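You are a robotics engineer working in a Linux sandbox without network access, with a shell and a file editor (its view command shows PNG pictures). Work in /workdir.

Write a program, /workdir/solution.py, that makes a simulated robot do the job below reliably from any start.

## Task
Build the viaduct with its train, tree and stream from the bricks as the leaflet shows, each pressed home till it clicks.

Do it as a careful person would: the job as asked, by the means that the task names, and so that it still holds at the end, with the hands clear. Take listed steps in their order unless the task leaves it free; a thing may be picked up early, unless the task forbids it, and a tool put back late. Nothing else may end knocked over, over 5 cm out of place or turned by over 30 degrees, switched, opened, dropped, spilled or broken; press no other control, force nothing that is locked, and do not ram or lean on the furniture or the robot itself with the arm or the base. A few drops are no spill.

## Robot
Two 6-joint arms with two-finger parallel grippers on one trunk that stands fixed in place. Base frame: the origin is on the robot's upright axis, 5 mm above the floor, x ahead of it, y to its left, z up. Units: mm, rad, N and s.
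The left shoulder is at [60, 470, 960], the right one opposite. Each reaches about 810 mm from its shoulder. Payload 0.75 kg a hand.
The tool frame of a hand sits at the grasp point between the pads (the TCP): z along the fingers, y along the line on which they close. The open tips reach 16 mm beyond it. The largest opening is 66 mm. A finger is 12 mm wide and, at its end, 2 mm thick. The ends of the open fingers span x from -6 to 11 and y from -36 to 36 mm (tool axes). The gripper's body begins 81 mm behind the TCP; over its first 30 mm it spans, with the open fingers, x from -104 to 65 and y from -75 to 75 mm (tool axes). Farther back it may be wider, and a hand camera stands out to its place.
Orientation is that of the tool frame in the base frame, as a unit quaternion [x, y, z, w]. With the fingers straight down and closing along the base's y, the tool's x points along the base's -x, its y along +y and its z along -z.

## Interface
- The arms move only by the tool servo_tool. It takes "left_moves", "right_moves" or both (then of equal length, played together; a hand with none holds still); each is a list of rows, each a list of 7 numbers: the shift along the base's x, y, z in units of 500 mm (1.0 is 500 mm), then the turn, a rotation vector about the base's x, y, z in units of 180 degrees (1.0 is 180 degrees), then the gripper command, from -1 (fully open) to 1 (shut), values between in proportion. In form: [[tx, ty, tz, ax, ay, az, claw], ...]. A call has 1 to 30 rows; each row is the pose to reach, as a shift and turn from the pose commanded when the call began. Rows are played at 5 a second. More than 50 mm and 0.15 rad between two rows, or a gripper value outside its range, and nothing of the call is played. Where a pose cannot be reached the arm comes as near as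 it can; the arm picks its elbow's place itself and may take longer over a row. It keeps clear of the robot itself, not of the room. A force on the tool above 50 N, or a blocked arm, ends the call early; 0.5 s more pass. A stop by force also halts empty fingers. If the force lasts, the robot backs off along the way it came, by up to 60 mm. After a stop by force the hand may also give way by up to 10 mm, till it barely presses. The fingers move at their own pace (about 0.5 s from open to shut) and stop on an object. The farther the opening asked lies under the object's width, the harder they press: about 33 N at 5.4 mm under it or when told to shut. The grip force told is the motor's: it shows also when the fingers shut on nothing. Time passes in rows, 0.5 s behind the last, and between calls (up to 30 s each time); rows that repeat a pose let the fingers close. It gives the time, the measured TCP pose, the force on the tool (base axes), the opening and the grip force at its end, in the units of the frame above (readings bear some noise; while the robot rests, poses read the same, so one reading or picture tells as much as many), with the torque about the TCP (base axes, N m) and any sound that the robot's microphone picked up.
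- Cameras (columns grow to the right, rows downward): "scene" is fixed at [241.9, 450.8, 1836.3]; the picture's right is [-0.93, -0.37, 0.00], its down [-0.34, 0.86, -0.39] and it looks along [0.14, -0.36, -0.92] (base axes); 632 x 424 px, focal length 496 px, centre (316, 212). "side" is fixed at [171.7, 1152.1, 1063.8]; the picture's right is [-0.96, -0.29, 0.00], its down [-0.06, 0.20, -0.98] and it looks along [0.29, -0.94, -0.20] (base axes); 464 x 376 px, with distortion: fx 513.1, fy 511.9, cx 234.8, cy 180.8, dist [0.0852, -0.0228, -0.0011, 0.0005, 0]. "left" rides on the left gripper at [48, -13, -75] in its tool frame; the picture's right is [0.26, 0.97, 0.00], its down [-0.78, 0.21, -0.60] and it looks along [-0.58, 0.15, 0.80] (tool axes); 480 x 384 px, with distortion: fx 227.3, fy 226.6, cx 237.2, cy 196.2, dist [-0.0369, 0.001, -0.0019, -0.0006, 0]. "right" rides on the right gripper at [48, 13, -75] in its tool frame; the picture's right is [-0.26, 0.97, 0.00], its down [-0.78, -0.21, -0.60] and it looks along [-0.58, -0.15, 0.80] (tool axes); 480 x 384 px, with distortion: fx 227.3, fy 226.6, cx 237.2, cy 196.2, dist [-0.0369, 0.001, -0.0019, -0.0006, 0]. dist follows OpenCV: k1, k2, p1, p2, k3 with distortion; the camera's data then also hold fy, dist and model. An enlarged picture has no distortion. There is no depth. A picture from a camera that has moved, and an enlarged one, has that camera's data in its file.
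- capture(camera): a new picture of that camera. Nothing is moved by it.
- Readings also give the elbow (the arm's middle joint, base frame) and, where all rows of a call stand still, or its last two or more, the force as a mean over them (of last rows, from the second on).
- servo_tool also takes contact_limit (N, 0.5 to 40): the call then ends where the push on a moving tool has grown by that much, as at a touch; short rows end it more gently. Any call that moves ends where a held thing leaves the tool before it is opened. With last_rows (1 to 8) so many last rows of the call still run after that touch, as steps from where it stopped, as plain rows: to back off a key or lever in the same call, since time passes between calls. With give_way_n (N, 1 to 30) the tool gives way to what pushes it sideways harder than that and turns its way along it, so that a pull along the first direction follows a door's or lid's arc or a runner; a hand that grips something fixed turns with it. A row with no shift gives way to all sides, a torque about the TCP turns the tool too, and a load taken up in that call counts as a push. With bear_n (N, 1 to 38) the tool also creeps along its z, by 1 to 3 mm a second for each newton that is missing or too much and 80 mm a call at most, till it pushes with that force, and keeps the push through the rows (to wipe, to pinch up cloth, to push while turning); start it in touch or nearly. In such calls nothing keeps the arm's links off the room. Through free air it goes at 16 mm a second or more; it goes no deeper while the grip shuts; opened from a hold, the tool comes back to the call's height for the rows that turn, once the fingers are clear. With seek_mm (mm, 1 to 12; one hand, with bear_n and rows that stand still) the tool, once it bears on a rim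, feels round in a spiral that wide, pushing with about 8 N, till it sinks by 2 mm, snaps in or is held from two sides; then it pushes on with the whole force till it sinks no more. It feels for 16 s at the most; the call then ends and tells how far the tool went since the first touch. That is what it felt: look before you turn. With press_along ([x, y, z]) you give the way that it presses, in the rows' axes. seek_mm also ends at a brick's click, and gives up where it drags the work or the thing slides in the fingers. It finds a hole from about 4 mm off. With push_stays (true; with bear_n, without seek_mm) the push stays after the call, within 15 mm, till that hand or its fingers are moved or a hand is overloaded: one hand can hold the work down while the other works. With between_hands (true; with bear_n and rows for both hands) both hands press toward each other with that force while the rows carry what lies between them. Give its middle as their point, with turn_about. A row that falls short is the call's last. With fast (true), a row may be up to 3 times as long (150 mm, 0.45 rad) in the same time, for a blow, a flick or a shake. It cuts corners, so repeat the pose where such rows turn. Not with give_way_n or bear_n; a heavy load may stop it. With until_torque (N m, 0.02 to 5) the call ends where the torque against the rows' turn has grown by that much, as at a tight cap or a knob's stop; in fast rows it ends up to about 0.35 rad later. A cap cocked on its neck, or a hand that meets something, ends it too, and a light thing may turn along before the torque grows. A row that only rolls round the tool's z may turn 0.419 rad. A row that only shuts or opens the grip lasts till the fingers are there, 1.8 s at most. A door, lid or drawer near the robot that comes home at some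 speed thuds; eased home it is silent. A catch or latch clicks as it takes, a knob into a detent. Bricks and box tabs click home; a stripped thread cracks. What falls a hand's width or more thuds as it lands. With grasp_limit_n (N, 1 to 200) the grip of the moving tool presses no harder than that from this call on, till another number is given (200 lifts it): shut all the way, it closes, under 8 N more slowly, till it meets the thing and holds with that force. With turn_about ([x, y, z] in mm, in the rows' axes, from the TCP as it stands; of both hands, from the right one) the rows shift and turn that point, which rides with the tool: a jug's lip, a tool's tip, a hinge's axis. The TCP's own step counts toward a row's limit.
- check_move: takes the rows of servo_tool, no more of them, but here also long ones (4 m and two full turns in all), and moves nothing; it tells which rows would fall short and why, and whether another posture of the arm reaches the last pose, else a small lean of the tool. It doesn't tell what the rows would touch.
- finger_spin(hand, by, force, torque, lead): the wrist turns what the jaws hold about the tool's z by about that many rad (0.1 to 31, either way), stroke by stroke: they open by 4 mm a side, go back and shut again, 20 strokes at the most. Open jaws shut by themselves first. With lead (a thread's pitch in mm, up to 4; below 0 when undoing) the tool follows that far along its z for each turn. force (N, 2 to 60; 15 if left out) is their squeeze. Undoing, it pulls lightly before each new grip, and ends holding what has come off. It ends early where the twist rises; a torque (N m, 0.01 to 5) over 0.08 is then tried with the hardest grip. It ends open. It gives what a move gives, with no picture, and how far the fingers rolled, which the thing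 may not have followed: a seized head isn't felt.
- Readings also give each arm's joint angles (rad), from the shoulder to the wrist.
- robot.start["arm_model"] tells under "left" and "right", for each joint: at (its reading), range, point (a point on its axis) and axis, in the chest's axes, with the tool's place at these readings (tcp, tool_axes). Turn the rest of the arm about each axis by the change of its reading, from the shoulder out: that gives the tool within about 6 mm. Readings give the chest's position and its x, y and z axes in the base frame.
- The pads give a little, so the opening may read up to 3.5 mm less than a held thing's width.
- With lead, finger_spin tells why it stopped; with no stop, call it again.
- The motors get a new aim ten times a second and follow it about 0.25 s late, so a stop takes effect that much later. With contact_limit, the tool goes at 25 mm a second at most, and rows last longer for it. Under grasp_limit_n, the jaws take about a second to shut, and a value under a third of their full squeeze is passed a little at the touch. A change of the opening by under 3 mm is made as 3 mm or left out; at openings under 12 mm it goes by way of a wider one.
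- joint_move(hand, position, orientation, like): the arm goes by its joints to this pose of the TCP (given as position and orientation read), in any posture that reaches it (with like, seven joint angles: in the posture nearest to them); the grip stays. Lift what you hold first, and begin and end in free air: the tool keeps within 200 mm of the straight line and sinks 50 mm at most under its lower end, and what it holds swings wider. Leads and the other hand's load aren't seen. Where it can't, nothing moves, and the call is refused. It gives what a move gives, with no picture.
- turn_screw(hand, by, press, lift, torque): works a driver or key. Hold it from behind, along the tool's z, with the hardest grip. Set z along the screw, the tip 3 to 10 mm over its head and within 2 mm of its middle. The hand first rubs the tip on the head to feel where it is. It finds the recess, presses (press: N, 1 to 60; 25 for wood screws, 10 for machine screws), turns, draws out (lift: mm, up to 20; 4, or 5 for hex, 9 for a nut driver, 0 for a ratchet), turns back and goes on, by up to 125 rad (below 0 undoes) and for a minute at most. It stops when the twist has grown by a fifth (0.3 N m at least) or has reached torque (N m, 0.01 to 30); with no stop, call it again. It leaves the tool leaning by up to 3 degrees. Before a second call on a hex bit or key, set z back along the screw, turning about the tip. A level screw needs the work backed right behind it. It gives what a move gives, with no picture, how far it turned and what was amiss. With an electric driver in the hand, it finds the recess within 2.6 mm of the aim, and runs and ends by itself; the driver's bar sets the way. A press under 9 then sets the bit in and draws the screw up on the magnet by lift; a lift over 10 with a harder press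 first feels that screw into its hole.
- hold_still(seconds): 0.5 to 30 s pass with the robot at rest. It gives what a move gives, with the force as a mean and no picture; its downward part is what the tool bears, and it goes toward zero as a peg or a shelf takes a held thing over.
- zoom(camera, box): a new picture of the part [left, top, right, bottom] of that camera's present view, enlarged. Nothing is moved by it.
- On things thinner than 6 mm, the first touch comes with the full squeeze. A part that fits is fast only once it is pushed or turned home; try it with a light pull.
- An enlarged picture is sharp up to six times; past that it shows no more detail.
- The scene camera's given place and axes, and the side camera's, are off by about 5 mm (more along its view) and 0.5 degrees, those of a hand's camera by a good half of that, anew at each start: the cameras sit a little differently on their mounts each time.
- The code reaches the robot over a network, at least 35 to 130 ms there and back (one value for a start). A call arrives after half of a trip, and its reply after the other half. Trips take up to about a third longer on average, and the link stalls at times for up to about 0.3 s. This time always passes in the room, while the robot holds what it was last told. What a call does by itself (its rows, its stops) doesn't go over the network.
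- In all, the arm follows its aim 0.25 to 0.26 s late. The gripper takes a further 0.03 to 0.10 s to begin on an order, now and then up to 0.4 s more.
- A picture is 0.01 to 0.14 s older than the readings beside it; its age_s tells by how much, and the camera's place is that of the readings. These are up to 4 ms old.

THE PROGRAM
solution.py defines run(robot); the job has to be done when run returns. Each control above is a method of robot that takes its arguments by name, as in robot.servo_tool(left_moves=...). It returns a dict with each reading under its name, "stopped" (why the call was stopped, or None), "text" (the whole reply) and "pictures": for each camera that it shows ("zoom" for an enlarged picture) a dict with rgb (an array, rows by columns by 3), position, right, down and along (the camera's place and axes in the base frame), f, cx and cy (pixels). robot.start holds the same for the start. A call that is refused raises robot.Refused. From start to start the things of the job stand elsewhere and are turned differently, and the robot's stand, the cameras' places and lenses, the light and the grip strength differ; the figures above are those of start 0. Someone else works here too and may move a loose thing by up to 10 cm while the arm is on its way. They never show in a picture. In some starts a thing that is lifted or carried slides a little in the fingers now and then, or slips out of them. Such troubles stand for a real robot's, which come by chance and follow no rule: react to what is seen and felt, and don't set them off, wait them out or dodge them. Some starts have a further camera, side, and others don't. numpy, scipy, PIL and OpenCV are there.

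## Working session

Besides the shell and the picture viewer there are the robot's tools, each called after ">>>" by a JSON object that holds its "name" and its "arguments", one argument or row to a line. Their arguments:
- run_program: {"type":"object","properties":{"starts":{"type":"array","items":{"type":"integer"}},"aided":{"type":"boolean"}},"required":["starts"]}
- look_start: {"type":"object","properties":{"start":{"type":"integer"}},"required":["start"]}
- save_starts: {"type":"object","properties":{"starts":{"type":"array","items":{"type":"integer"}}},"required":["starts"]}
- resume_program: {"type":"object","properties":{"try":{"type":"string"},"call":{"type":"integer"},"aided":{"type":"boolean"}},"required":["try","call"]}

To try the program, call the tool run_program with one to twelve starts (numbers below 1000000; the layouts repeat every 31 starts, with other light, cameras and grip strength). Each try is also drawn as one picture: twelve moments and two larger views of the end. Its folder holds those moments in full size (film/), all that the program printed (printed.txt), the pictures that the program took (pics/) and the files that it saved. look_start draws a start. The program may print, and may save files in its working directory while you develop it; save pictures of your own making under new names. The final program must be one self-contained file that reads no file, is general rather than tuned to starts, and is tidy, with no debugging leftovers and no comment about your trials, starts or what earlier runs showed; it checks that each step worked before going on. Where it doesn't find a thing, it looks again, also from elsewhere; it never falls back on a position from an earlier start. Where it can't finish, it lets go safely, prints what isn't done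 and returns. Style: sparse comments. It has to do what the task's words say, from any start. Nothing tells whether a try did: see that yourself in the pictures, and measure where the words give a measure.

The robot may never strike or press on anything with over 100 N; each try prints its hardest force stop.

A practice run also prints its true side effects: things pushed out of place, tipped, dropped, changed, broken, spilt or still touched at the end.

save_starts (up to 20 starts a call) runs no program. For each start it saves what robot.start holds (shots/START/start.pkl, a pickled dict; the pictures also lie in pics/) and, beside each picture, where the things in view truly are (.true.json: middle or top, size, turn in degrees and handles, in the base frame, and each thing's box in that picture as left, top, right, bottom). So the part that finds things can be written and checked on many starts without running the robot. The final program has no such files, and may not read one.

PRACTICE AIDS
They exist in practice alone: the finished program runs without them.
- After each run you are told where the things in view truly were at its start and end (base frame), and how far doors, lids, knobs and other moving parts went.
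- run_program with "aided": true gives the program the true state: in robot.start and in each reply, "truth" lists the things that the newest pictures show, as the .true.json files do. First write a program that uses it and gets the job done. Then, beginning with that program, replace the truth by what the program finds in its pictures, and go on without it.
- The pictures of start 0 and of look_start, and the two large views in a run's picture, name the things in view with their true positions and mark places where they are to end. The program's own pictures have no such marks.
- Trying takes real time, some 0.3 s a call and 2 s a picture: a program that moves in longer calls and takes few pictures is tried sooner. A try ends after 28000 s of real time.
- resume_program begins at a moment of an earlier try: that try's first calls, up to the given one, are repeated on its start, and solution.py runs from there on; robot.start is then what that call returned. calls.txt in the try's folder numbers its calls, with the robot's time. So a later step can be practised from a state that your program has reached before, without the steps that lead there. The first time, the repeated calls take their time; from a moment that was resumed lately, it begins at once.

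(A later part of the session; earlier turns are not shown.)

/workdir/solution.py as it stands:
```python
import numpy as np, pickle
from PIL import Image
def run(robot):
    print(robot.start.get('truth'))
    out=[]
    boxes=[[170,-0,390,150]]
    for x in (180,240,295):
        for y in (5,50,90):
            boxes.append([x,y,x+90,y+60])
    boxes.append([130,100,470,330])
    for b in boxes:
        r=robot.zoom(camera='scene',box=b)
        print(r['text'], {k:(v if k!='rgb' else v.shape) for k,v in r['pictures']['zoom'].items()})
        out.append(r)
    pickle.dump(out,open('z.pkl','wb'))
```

View /workdir/pics/leaf.png

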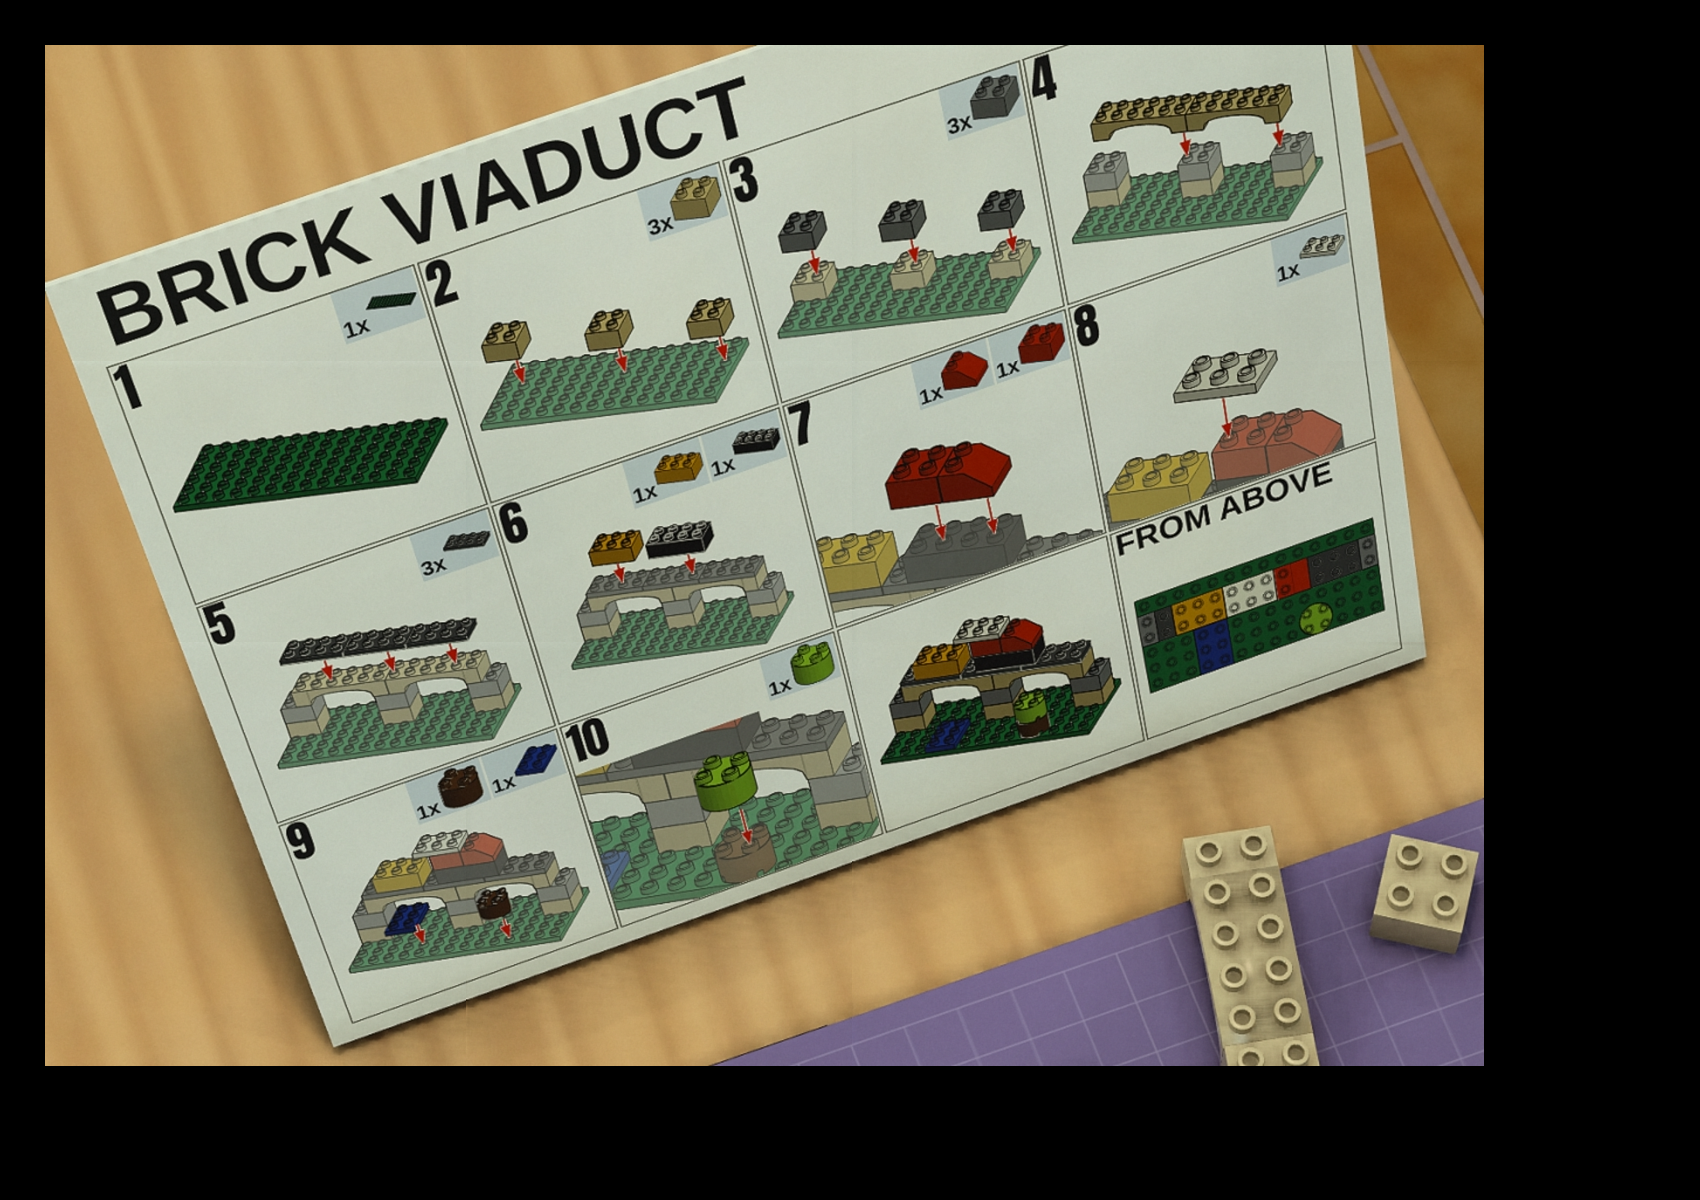

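```bash
cd /workdir; cat > /tmp/a.py <<'E'
import numpy as np, cv2
W=cv2.imread('pics/leaf.png')
src=np.float32([[107,367],[1323,-35],[1401,649],[352,1022]])
# use the lower two rows' corners
src=np.float32([[197,605],[1347,214],[1401,649],[352,1022]])
dst=np.float32([[0,500],[2400,500],[2400,1500],[0,1500]])
H=cv2.getPerspectiveTransform(src,dst)
o=cv2.warpPerspective(W,H,(2400,1500),flags=cv2.INTER_CUBIC)
cv2.imwrite('pics/leaf2.png',cv2.resize(o[500:,1200:],None,fx=1.5,fy=1.5,interpolation=cv2.INTER_CUBIC))
E
python3 /tmp/a.py
python3 - <<'E'
import json,pickle,numpy as np
for i in range(31):
    t=json.load(open(f'/workdir/shots/{i}/pics/000_scene.true.json'))['things']
    d=pickle.load(open(f'/workdir/shots/{i}/start.pkl','rb'))
    b=[x for x in t if 'base' in x['name']]
    c=np.array([x['centre'] for x in t])
    p=d['pictures']['scene']
    print(i,len(t),b and (b[0]['centre'],b[0]['size'],b[0]['yaw'],b[0]['foot_top_z']),c.min(0)[:2],c.max(0)[:2],p['position'],p['f'],'dist' in p,list(d['pictures']), d['left_position'],d['right_position'])
names=set()
for i in range(31):
  for c in ['scene','left','right','side']:
    try:
        for x in json.load(open(f'/workdir/shots/{i}/pics/000_{c}.true.json'))['things']: names.add((x['name'],tuple(x['size'])))
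    except FileNotFoundError: pass
for n in sorted(names): print(n)
E
```

```text
0 16 ([434.0, 136.0, 743.0], [224.0, 96.0, 11.0], 77.0, [738.0, 748.0]) [ 318. -200.] [703. 427.] [ 241.9  450.8 1836.3] 495.6 False ['scene', 'right', 'left', 'side'] [320.0, 721.4, 992.3] [369.8, -192.4, 1028.1]
1 16 ([414.0, 139.0, 740.0], [224.0, 96.0, 11.0], 96.0, [735.0, 746.0]) [ 286. -219.] [625. 361.] [ 657.4   55.2 1776.7] 456.0 False ['scene', 'right', 'left', 'side'] [419.8, 240.3, 971.7] [340.4, -89.3, 967.4]
2 16 ([403.0, 223.0, 751.0], [224.0, 96.0, 11.0], 87.0, [745.0, 756.0]) [322. -97.] [627. 546.] [ 144.6   23.6 1743.6] 441.0 False ['scene', 'right', 'left', 'side'] [399.8, 336.2, 979.0] [340.3, -90.4, 1008.7]
3 16 ([369.0, 164.0, 750.0], [224.0, 96.0, 11.0], -90.0, [745.0, 755.0]) [ 281. -251.] [623. 349.] [ 118.7  214.5 2074.7] 582.5 False ['scene', 'right', 'left', 'side'] [380.7, 169.8, 985.8] [375.0, -180.6, 980.1]
4 16 ([395.0, 102.0, 744.0], [224.0, 96.0, 11.0], -92.0, [738.0, 749.0]) [ 284. -260.] [653. 378.] [ 270.1  287.7 1722.6] 465.3 False ['scene', 'right', 'left', 'side'] [387.7, 152.0, 971.5] [380.6, -168.4, 972.7]
5 16 ([402.0, 131.0, 757.0], [224.0, 96.0, 11.0], 85.0, [752.0, 762.0]) [ 306. -165.] [664. 438.] [ 342.6  351.7 1772.1] 515.8 False ['scene', 'right', 'left', 'side'] [312.1, 165.8, 1072.2] [329.4, -125.4, 1010.6]
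6 16 ([395.0, 207.0, 747.0], [224.0, 96.0, 11.0], 72.0, [742.0, 752.0]) [ 307. -153.] [618. 436.] [ 309.3  262.6 1750.3] 484.2 False ['scene', 'right', 'left', 'side'] [351.7, 225.7, 1072.6] [345.2, -70.2, 1014.5]
7 16 ([367.0, 49.0, 754.0], [224.0, 96.0, 11.0], 84.0, [749.0, 759.0]) [ 252. -257.] [628. 342.] [ 222.1  100.9 1787.7] 503.5 False ['scene', 'right', 'left', 'side'] [340.2, 92.3, 1018.5] [452.7, -317.5, 1023.6]
8 16 ([414.0, -39.0, 754.0], [224.0, 96.0, 11.0], 77.0, [748.0, 759.0]) [ 308. -399.] [696. 264.] [ 382.5  123.5 1784. ] 488.1 False ['scene', 'right', 'left', 'side'] [287.9, 4.7, 1044.7] [376.8, -315.7, 1064.8]
9 16 ([333.0, 216.0, 742.0], [224.0, 96.0, 11.0], 99.0, [737.0, 747.0]) [232. -81.] [588. 551.] [ 495.2  542.8 1715.9] 394.1 False ['scene', 'right', 'left', 'side'] [336.4, 248.0, 1046.4] [288.6, -1.9, 1051.8]
10 16 ([331.0, 165.0, 742.0], [224.0, 96.0, 11.0], 58.0, [736.0, 747.0]) [ 275. -200.] [553. 454.] [ 651.1  230.3 1739.2] 432.7 False ['scene', 'right', 'left', 'side'] [352.7, 222.6, 1028.5] [337.4, -100.6, 1036.9]
11 16 ([370.0, 108.0, 745.0], [224.0, 96.0, 11.0], 89.0, [740.0, 750.0]) [ 288. -186.] [586. 420.] [ 213.3  138.8 1760.7] 456.4 False ['scene', 'right', 'left', 'side'] [398.7, 204.7, 970.0] [321.8, -143.7, 994.2]
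12 16 ([412.0, 110.0, 739.0], [224.0, 96.0, 11.0], 78.0, [734.0, 744.0]) [ 322. -251.] [687. 335.] [ 364.6  383.7 1746.7] 560.6 False ['scene', 'right', 'left', 'side'] [375.2, 182.9, 1018.0] [335.1, -105.3, 976.6]
13 16 ([394.0, 6.0, 756.0], [224.0, 96.0, 11.0], -173.0, [750.0, 761.0]) [ 300. -296.] [619. 319.] [ 245.9  143.9 1809.4] 490.6 False ['scene', 'right', 'left', 'side'] [341.1, 88.3, 1020.4] [372.6, -254.7, 981.2]
14 16 ([455.0, 150.0, 746.0], [224.0, 96.0, 11.0], -99.0, [741.0, 752.0]) [ 299. -231.] [606. 418.] [ 277.1  451.2 2102. ] 582.5 False ['scene', 'right', 'left', 'side'] [351.8, 224.8, 1036.8] [272.9, -93.1, 1062.4]
15 16 ([382.0, 186.0, 738.0], [224.0, 96.0, 11.0], -180.0, [733.0, 744.0]) [ 267. -168.] [594. 472.] [ 226.7  251.4 1745.4] 519.9 False ['scene', 'right', 'left', 'side'] [425.7, 216.7, 965.4] [339.9, -92.3, 1026.5]
16 16 ([389.0, 130.0, 753.0], [224.0, 96.0, 11.0], 88.0, [748.0, 758.0]) [ 304. -195.] [626. 419.] [ -59.4   83.9 2073.3] 582.5 False ['scene', 'right', 'left', 'side'] [380.1, 171.6, 997.3] [322.6, -143.1, 1063.4]
17 16 ([412.0, 154.0, 753.0], [224.0, 96.0, 11.0], 94.0, [748.0, 758.0]) [ 354. -153.] [648. 440.] [  80.3  240.5 2082. ] 582.5 False ['scene', 'right', 'left', 'side'] [323.4, 141.4, 1005.0] [340.8, -85.5, 981.0]
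18 16 ([336.0, 59.0, 757.0], [224.0, 96.0, 11.0], 91.0, [752.0, 763.0]) [ 267. -246.] [590. 385.] [ 139.9  325.1 2104.4] 582.5 False ['scene', 'right', 'left', 'side'] [327.0, 131.9, 1038.6] [312.3, -165.0, 1041.3]
19 16 ([359.0, 62.0, 749.0], [224.0, 96.0, 11.0], 95.0, [743.0, 754.0]) [ 291. -252.] [612. 377.] [ 298.8  234.2 1739. ] 522.1 False ['scene', 'right', 'left', 'side'] [324.2, 137.8, 1030.8] [354.0, -220.0, 976.0]
20 16 ([370.0, 60.0, 741.0], [224.0, 96.0, 11.0], 95.0, [736.0, 746.0]) [ 336. -241.] [585. 396.] [ 257.6    3.6 1776.3] 467.1 False ['scene', 'right', 'left', 'side'] [321.1, 146.2, 1018.2] [312.6, -163.9, 1072.8]
21 16 ([371.0, 99.0, 745.0], [224.0, 96.0, 11.0], 77.0, [739.0, 750.0]) [ 276. -226.] [635. 362.] [ 184.7  138.5 1791. ] 444.9 False ['scene', 'right', 'left', 'side'] [322.4, 144.2, 1045.5] [432.6, -262.7, 1014.0]
22 16 ([348.0, 182.0, 750.0], [224.0, 96.0, 11.0], 98.0, [745.0, 755.0]) [ 253. -130.] [586. 514.] [ 514.8  358.2 1762.3] 390.6 False ['scene', 'right', 'left', 'side'] [361.4, 208.5, 1053.9] [286.7, -36.3, 1080.2]
23 16 ([371.0, 91.0, 746.0], [224.0, 96.0, 11.0], 91.0, [741.0, 751.0]) [ 322. -232.] [607. 384.] [ 543.9  120.6 1778.8] 419.1 False ['scene', 'right', 'left', 'side'] [409.1, 243.0, 1006.5] [320.2, -148.3, 1032.8]
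24 16 ([418.0, 10.0, 742.0], [224.0, 96.0, 11.0], 80.0, [737.0, 747.0]) [ 333. -346.] [680. 323.] [ 291.5  333.  1717. ] 452.1 False ['scene', 'right', 'left', 'side'] [347.1, 58.3, 995.1] [336.6, -247.6, 1051.1]
25 16 ([346.0, 220.0, 752.0], [224.0, 96.0, 11.0], 102.0, [746.0, 757.0]) [287. -87.] [584. 563.] [  21.4   96.9 1756.6] 461.7 False ['scene', 'right', 'left', 'side'] [423.1, 344.3, 1055.6] [340.8, -91.9, 1019.5]
26 16 ([390.0, 129.0, 756.0], [224.0, 96.0, 11.0], 96.0, [751.0, 762.0]) [ 313. -175.] [646. 457.] [  65.4  455.8 2089.3] 582.5 False ['scene', 'right', 'left', 'side'] [373.2, 185.3, 981.6] [327.6, -129.1, 999.0]
27 16 ([392.0, 99.0, 748.0], [224.0, 96.0, 11.0], 79.0, [743.0, 754.0]) [ 304. -260.] [659. 414.] [ 198.4  295.7 1761.6] 538.4 False ['scene', 'right', 'left', 'side'] [333.2, 115.0, 983.4] [301.0, -184.1, 1074.3]
28 16 ([360.0, 62.0, 739.0], [224.0, 96.0, 11.0], 86.0, [734.0, 745.0]) [ 266. -250.] [592. 345.] [ 586.2   54.5 1742.1] 427.8 False ['scene', 'right', 'left', 'side'] [335.7, 109.2, 1025.8] [316.2, -157.6, 1031.1]
29 16 ([387.0, 40.0, 758.0], [224.0, 96.0, 11.0], 77.0, [753.0, 763.0]) [ 292. -291.] [643. 329.] [ 330.4  126.1 1786.8] 466.3 False ['scene', 'right', 'left', 'side'] [280.2, 67.5, 1063.0] [431.1, -275.8, 995.7]
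30 16 ([365.0, 285.0, 745.0], [224.0, 96.0, 11.0], 106.0, [740.0, 751.0]) [249. -22.] [622. 616.] [  89.3  355.1 2111.6] 582.5 False ['scene', 'right', 'left', 'side'] [380.2, 358.7, 1074.5] [288.7, -1.4, 1052.4]
('beige two-by-six arch brick', (96.0, 32.0, 23.0))
('beige two-by-two brick', (32.0, 32.0, 23.0))
('black two-by-four brick', (64.0, 32.0, 23.0))
('dark grey two-by-four building plate', (64.0, 32.0, 11.0))
('green base plate', (224.0, 96.0, 11.0))
('grey two-by-two brick', (32.0, 32.0, 23.0))
('red two-by-two brick', (32.0, 32.0, 23.0))
('red two-by-two sloped brick', (32.0, 32.0, 23.0))
('yellow two-by-three brick', (48.0, 32.0, 23.0))
```

View /workdir/pics/leaf2.png

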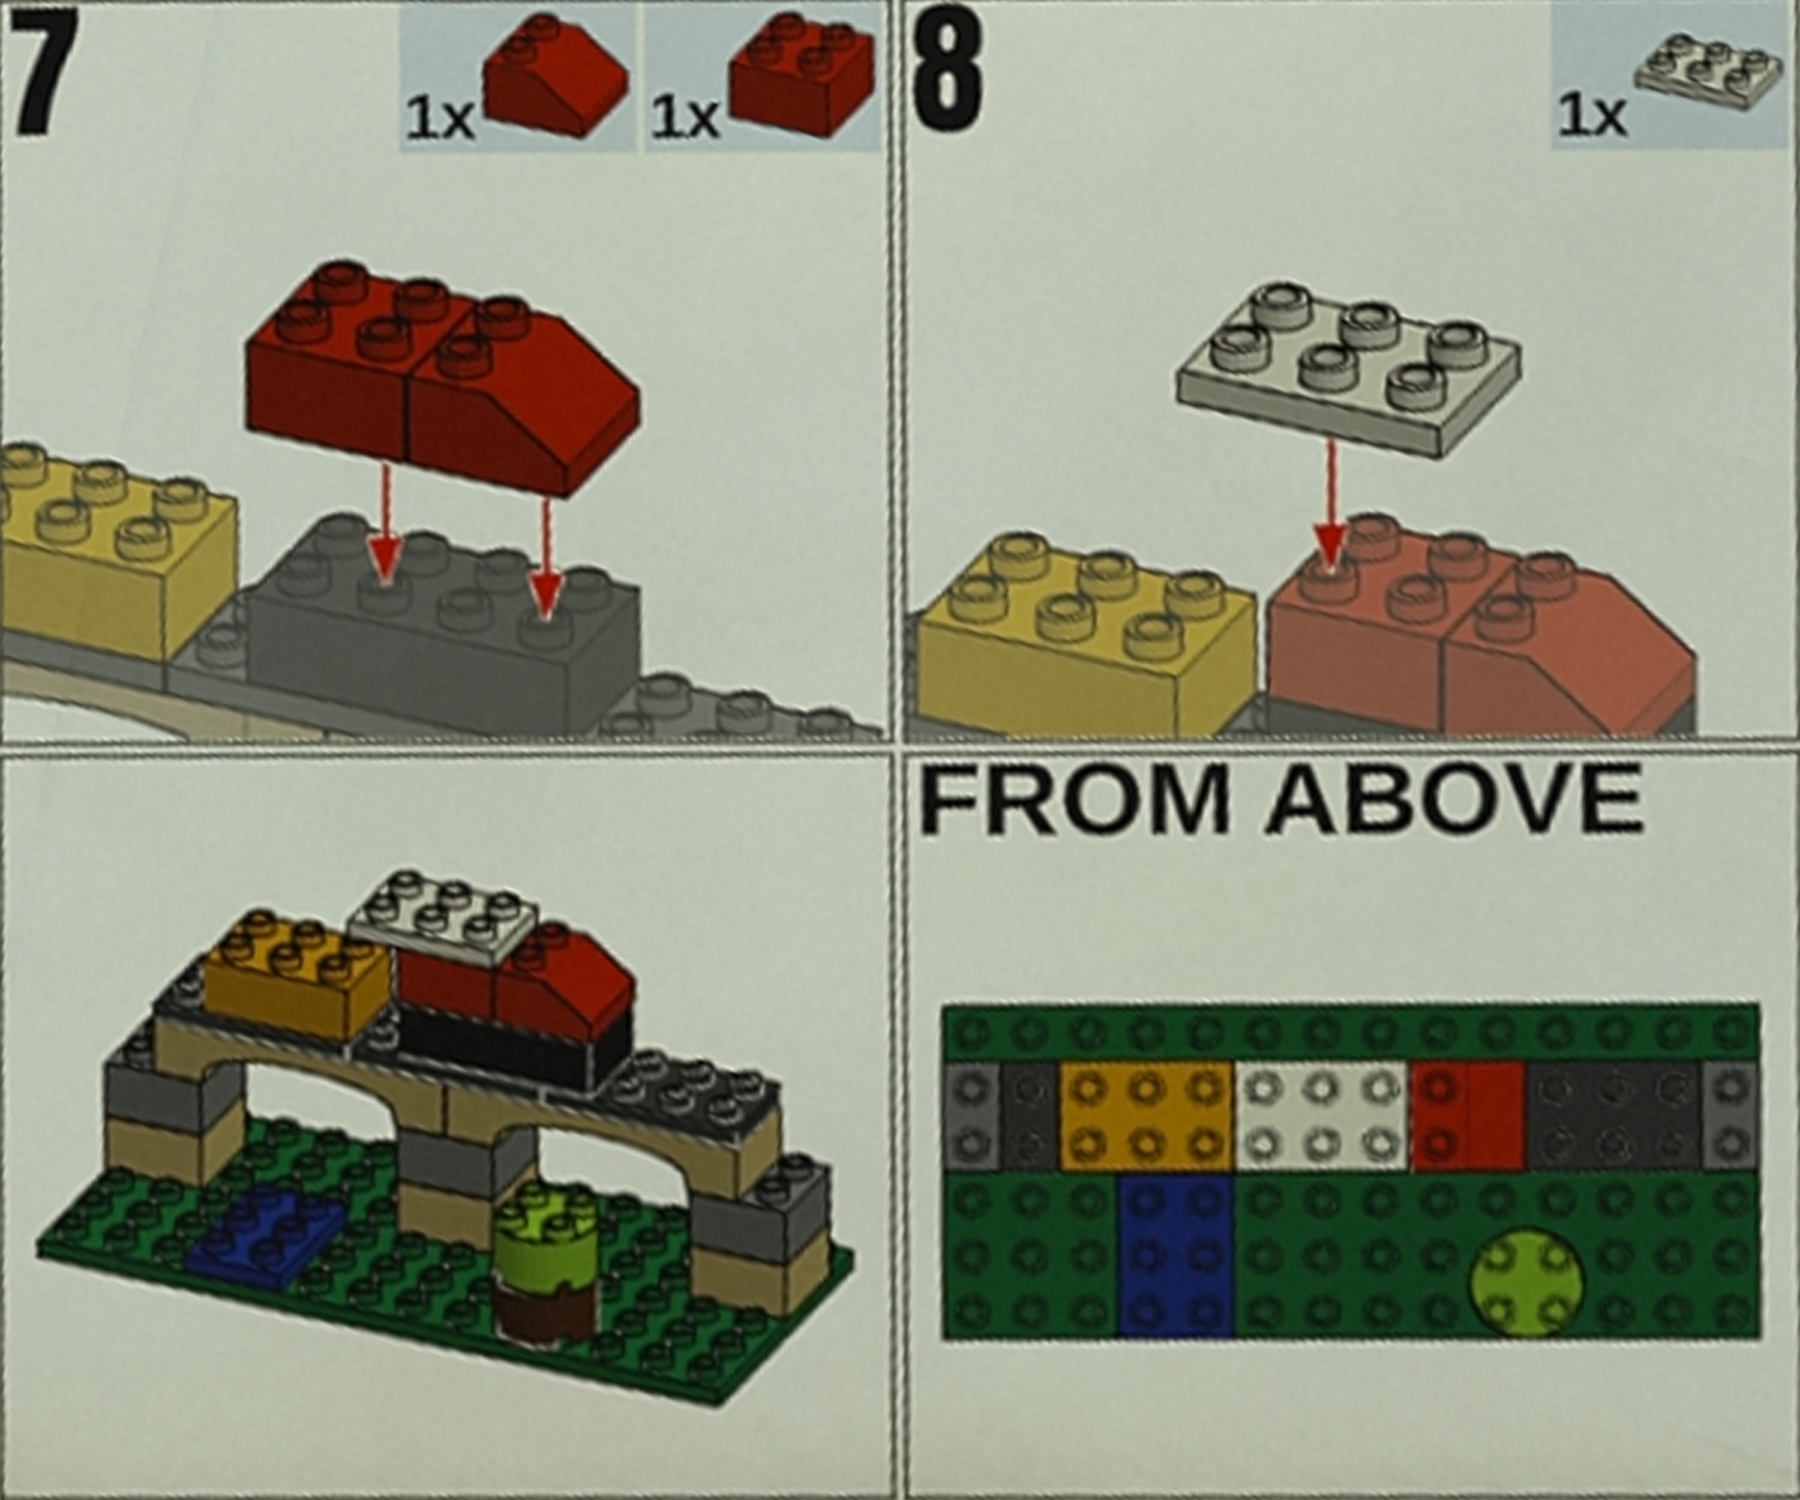

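```bash
mkdir -p /workdir/dev; cd /workdir
cat > dev/explib.py <<'E'
import numpy as np, pickle, time
from scipy.spatial.transform import Rotation as Rot
LOG=[]
def down(yaw,pitch=0.0):
    # tool x heading yaw (deg); pitch>0 leans the wrist toward tool +x
    a=np.radians(yaw); x=np.array([np.cos(a),np.sin(a),0]); z=np.array([0,0,-1.]); y=np.cross(z,x)
    return np.c_[x,y,z]@Rot.from_rotvec([0,-np.radians(pitch),0]).as_matrix()
class Arm:
    def __init__(s,robot,side):
        s.robot=robot; s.side=side; s.grip=-1; s.take(robot.start); s.cp=s.p.copy(); s.cR=s.R.copy()
    def take(s,r):
        s.r=r
        if s.side+'_position' in r:
            s.p=np.array(r[s.side+'_position']); s.R=Rot.from_quat(r[s.side+'_orientation']).as_matrix()
            s.q=np.array(r[s.side+'_joint angles']); s.F=np.array(r[s.side+'_contact_force']); s.w=r[s.side+'_gripper_width']
    def rows(s,poses,tag='',**kw):
        rows=[]
        for p,R,g in poses:
            rows.append([*map(float,(p-s.cp)/500),*map(float,Rot.from_matrix(R@s.cR.T).as_rotvec()/np.pi),float(g)])
        t=time.time()
        r=s.robot.servo_tool(**{s.side+'_moves':rows},**kw)
        s.cp,s.cR,s.grip=poses[-1]; s.take(r)
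        LOG.append(dict(tag=tag,side=s.side,cp=s.cp.copy(),cR=s.cR.copy(),r=r,dt=time.time()-t))
        return r
    def go(s,p,R=None,g=None,step=30,rest=1,tag='',**kw):
        p=np.array(p,float); R=s.cR if R is None else R; g=s.grip if g is None else g
        rv=Rot.from_matrix(R@s.cR.T).as_rotvec()
        n=int(max(1,np.ceil(np.linalg.norm(p-s.cp)/step),np.ceil(np.linalg.norm(rv)/0.13)))
        P=[(s.cp+(p-s.cp)*k/n,Rot.from_rotvec(rv*k/n).as_matrix()@s.cR,g) for k in range(1,n+1)]
        P+=[P[-1]]*rest
        for i in range(0,len(P),30): r=s.rows(P[i:i+30],tag,**kw)
        return r
    def show(s,tag=''):
        print(tag,'t',s.r['time_s'],'cmd',s.cp.round(1),'off',(s.p-s.cp).round(1),'rot',np.degrees(Rot.from_matrix(s.R@s.cR.T).as_rotvec()).round(2),'F',s.F,'w',s.w,s.r['stopped'])
    def pic(s,tag='',cam=None,box=None):
        t=time.time()
        r=s.robot.capture(camera=cam or s.side) if box is None else s.robot.zoom(camera=cam or s.side,box=box)
        LOG.append(dict(tag=tag,side=s.side,cam=cam or s.side,cp=s.cp.copy(),cR=s.cR.copy(),r=r,last=s.r,dt=time.time()-t))
        return r
def zoom_at(arm,cam,P,k=6,tag=''):
    c=arm.robot.start['pictures'][cam]; d=np.array(P)-c['position']; h,w=c['rgb'].shape[:2]
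    u=c['cx']+c['f']*(d@c['right'])/(d@c['along']); v=c['cy']+c['f']*(d@c['down'])/(d@c['along'])
    return arm.pic(tag,cam,[int(u-w/k/2),int(v-h/k/2),int(u+w/k/2),int(v+h/k/2)])
def save(): pickle.dump(LOG,open('log.pkl','wb'))
E
cat dev/explib.py > solution.py; cat >> solution.py <<'E'
def run(robot):
  try:
    L=Arm(robot,'left')
    r=L.go([369,164,900],down(90)); print(r['text']); print(list(r), list(r['pictures'])); L.show()
    r=L.pic('a'); print(r['text'],list(r))
    r=L.pic('az',box=[0,0,480,384]); print(r['text'],list(r))
    for z in (850,810):
        L.go([369,164,z]); L.show(); L.pic('a')
    L.go(L.cp,g=0,rest=3); L.show(); L.pic('a'); L.pic('az',box=[120,0,360,192])
    zoom_at(L,'side',L.p+[0,0,50],3)
    for ax in range(3):
        for sg in (1,-1):
            for k in range(10):
                d=np.zeros(3); d[ax]=sg*1.5
                L.go(L.cp+d,tag='step'); L.show(f'step{ax}')
            L.pic('a')
    for yaw,pitch in ((180,0),(135,0),(45,0),(0,0),(90,20),(90,-20),(180,25),(270,0)):
        L.go([369,164,850],down(yaw,pitch)); L.show(); L.pic('a')
    L.go([369,164,850],down(180))
    L.go([361,150,800],down(90),g=1); L.show(); L.pic('a')
    for k in range(25):
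        L.go(L.cp+[0,0,-3],rest=2,tag='press'); L.show('press')
        if k%3==2: L.pic('p')
        if abs(L.F[2])>32 or L.r['stopped']: break
    L.pic('p'); zoom_at(L,'side',L.p,6)
    L.go([361,150,850]); L.show(); L.pic('a')
  finally:
    save()
E
```

```text
(no output)
```

>>> {"name": "run_program", "arguments": {
  "starts": [3],
  "aided": true
}}

```text
start 3: the program ran to its end; ended at 122 s after 124 calls; force stops 0; side effects: none; picture: runs/004_start3/film.png
truly, at the start (base frame, mm): green base plate middle [369.0, 164.0, 750.0], turned -90.0 degrees; beige two-by-two brick middle [483.0, 264.0, 756.0], turned 83.0 degrees; beige two-by-two brick middle [318.0, 3.0, 756.0], turned -42.0 degrees; beige two-by-two brick middle [559.0, -224.0, 756.0], turned 138.0 degrees; grey two-by-two brick middle [503.0, -7.0, 756.0], turned -98.0 degrees; grey two-by-two brick middle [281.0, -201.0, 756.0], turned -154.0 degrees; grey two-by-two brick middle [569.0, 83.0, 756.0], turned -121.0 degrees; beige two-by-six arch brick middle [566.0, -156.0, 756.0], turned 160.0 degrees; beige two-by-six arch brick middle [324.0, -111.0, 756.0], turned 74.0 degrees; dark grey two-by-four building plate middle [497.0, 340.0, 750.0], turned 84.0 degrees; dark grey two-by-four building plate middle [434.0, 349.0, 750.0], turned -102.0 degrees; dark grey two-by-four building plate middle [544.0, 246.0, 750.0], turned -126.0 degrees; black two-by-four brick middle [437.0, -31.0, 756.0], turned -81.0 degrees; yellow two-by-three brick middle [359.0, 345.0, 756.0], turned 157.0 degrees; red two-by-two brick middle [359.0, -251.0, 756.0], turned 58.0 degrees; red two-by-two sloped brick middle [623.0, 321.0, 756.0], turned 77.0 degrees
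truly, at the end (base frame, mm): green base plate middle [369.0, 163.0, 750.0], turned -90.0 degrees; beige two-by-two brick middle [484.0, 264.0, 756.0], turned 83.0 degrees; beige two-by-two brick middle [318.0, 3.0, 756.0], turned -42.0 degrees; beige two-by-two brick middle [560.0, -224.0, 756.0], turned 138.0 degrees; grey two-by-two brick middle [503.0, -7.0, 756.0], turned -98.0 degrees; grey two-by-two brick middle [281.0, -201.0, 756.0], turned -154.0 degrees; grey two-by-two brick middle [569.0, 83.0, 756.0], turned -121.0 degrees; beige two-by-six arch brick middle [566.0, -156.0, 756.0], turned 160.0 degrees; beige two-by-six arch brick middle [324.0, -111.0, 756.0], turned 74.0 degrees; dark grey two-by-four building plate middle [497.0, 340.0, 750.0], turned 84.0 degrees; dark grey two-by-four building plate middle [434.0, 349.0, 750.0], turned -102.0 degrees; dark grey two-by-four building plate middle [544.0, 246.0, 750.0], turned -126.0 degrees; black two-by-four brick middle [437.0, -31.0, 756.0], turned -81.0 degrees; yellow two-by-three brick middle [359.0, 345.0, 756.0], turned 157.0 degrees; red two-by-two brick middle [359.0, -252.0, 756.0], turned 58.0 degrees; red two-by-two sloped brick middle [623.0, 321.0, 756.0], turned 77.0 degrees
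.8 -1.8] w 32.9 None
 t 84.6 cmd [369. 164. 850.] off [-2.2  1.8  2. ] rot [-0.37  1.66  0.38] F [-4.1  5.4 -0.2] w 32.9 None
 t 88.2 cmd [369. 164. 850.] off [ 0.2  2.7 -4.1] rot [ 0.63  0.4  -0.21] F [ 3.2 -4.7 -1.5] w 32.9 None
 t 91.7 cmd [369. 164. 850.] off [-2.1  3.   2. ] rot [ 1.78 -0.32 -0.16] F [-3.5  4.2 -0.2] w 32.9 None
 t 98.6 cmd [361. 150. 800.] off [-1.3  4.2  3.3] rot [-0.16  1.62  0.32] F [-2.8  2.8 -0.1] w 0.0 None
press t 99.8 cmd [361. 150. 797.] off [-1.4  4.1  4.1] rot [-0.16  1.62  0.32] F [-1.5  1.6  1.8] w 0.0 None
press t 101.0 cmd [361. 150. 794.] off [-1.2  3.9  4.7] rot [-0.    1.62  0.32] F [-1.9  1.8  2.5] w 0.0 None
press t 102.2 cmd [361. 150. 791.] off [-1.   3.7  4.1] rot [-0.16  1.62  0.32] F [-1.5  1.7  1.2] w 0.0 None
press t 103.5 cmd [361. 150. 788.] off [-0.3  3.2  4. ] rot [-0.24  1.38  0.32] F [-0.3  1.   2.4] w 0.0 None
press t 104.7 cmd [361. 150. 785.] off [-0.1  2.8  5.5] rot [-0.24  1.38  0.16] F [-0.4  0.3  1.2] w 0.0 None
press t 105.9 cmd [361. 150. 782.] off [-0.1  2.6  5.5] rot [-0.24  1.38  0.16] F [-0.3  0.2  0.7] w 0.0 None
press t 107.2 cmd [361. 150. 779.] off [0.6 1.8 6.3] rot [-0.49  1.13  0.16] F [ 0.7 -0.3  1.7] w 0.0 None
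press t 108.3 cmd [361. 150. 776.] off [0.9 1.7 5.9] rot [-0.49  1.13  0.16] F [ 1.2 -0.5  2.2] w 0.0 None
press t 109.5 cmd [361. 150. 773.] off [0.7 1.9 5.3] rot [-0.49  1.13  0.32] F [ 1.8 -0.8  2.4] w 0.0 None
press t 110.8 cmd [361. 150. 770.] off [0.4 2.2 5.1] rot [-0.32  1.3   0.32] F [0.6 0.5 1.5] w 0.0 None
press t 111.9 cmd [361. 150. 767.] off [0.6 1.5 5.9] rot [-0.41  1.22  0.16] F [ 0.9 -1.3  2.9] w 0.0 None
press t 113.1 cmd [361. 150. 764.] off [0.8 1.1 8. ] rot [-0.49  1.13  0.16] F [-1.1  1.   7.2] w 0.0 None
press t 114.4 cmd [361. 150. 761.] off [ 1.6  0.4 10.9] rot [-0.73  1.05  0.16] F [-1.   1.2 13.8] w 0.0 None
press t 115.5 cmd [361. 150. 758.] off [ 2.1 -0.1 13.8] rot [-0.97  0.81  0.16] F [-2.8  4.  18.2] w 0.0 None
press t 116.7 cmd [361. 150. 755.] off [ 2.8 -1.1 16.8] rot [-1.05  0.57  0.16] F [-3.6  4.4 22.9] w 0.0 None
press t 118.0 cmd [361. 150. 752.] off [ 3.8 -1.7 19.9] rot [-1.3   0.32  0.16] F [-5.3  7.  26.9] w 0.0 None
press t 119.1 cmd [361. 150. 749.] off [ 4.3 -2.4 22.8] rot [-1.46  0.16  0.16] F [-6.2  7.  31.1] w 0.0 None
press t 120.3 cmd [361. 150. 746.] off [ 5.8 -3.8 25.9] rot [-1.86 -0.08  0.16] F [-7.6  7.2 32.9] w 0.0 None
 t 122.1 cmd [361. 150. 850.] off [-4.1  5.3 -8.3] rot [0.65 2.59 0.  ] F [-0.5  0.2 -3. ] w 0.0 None
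```

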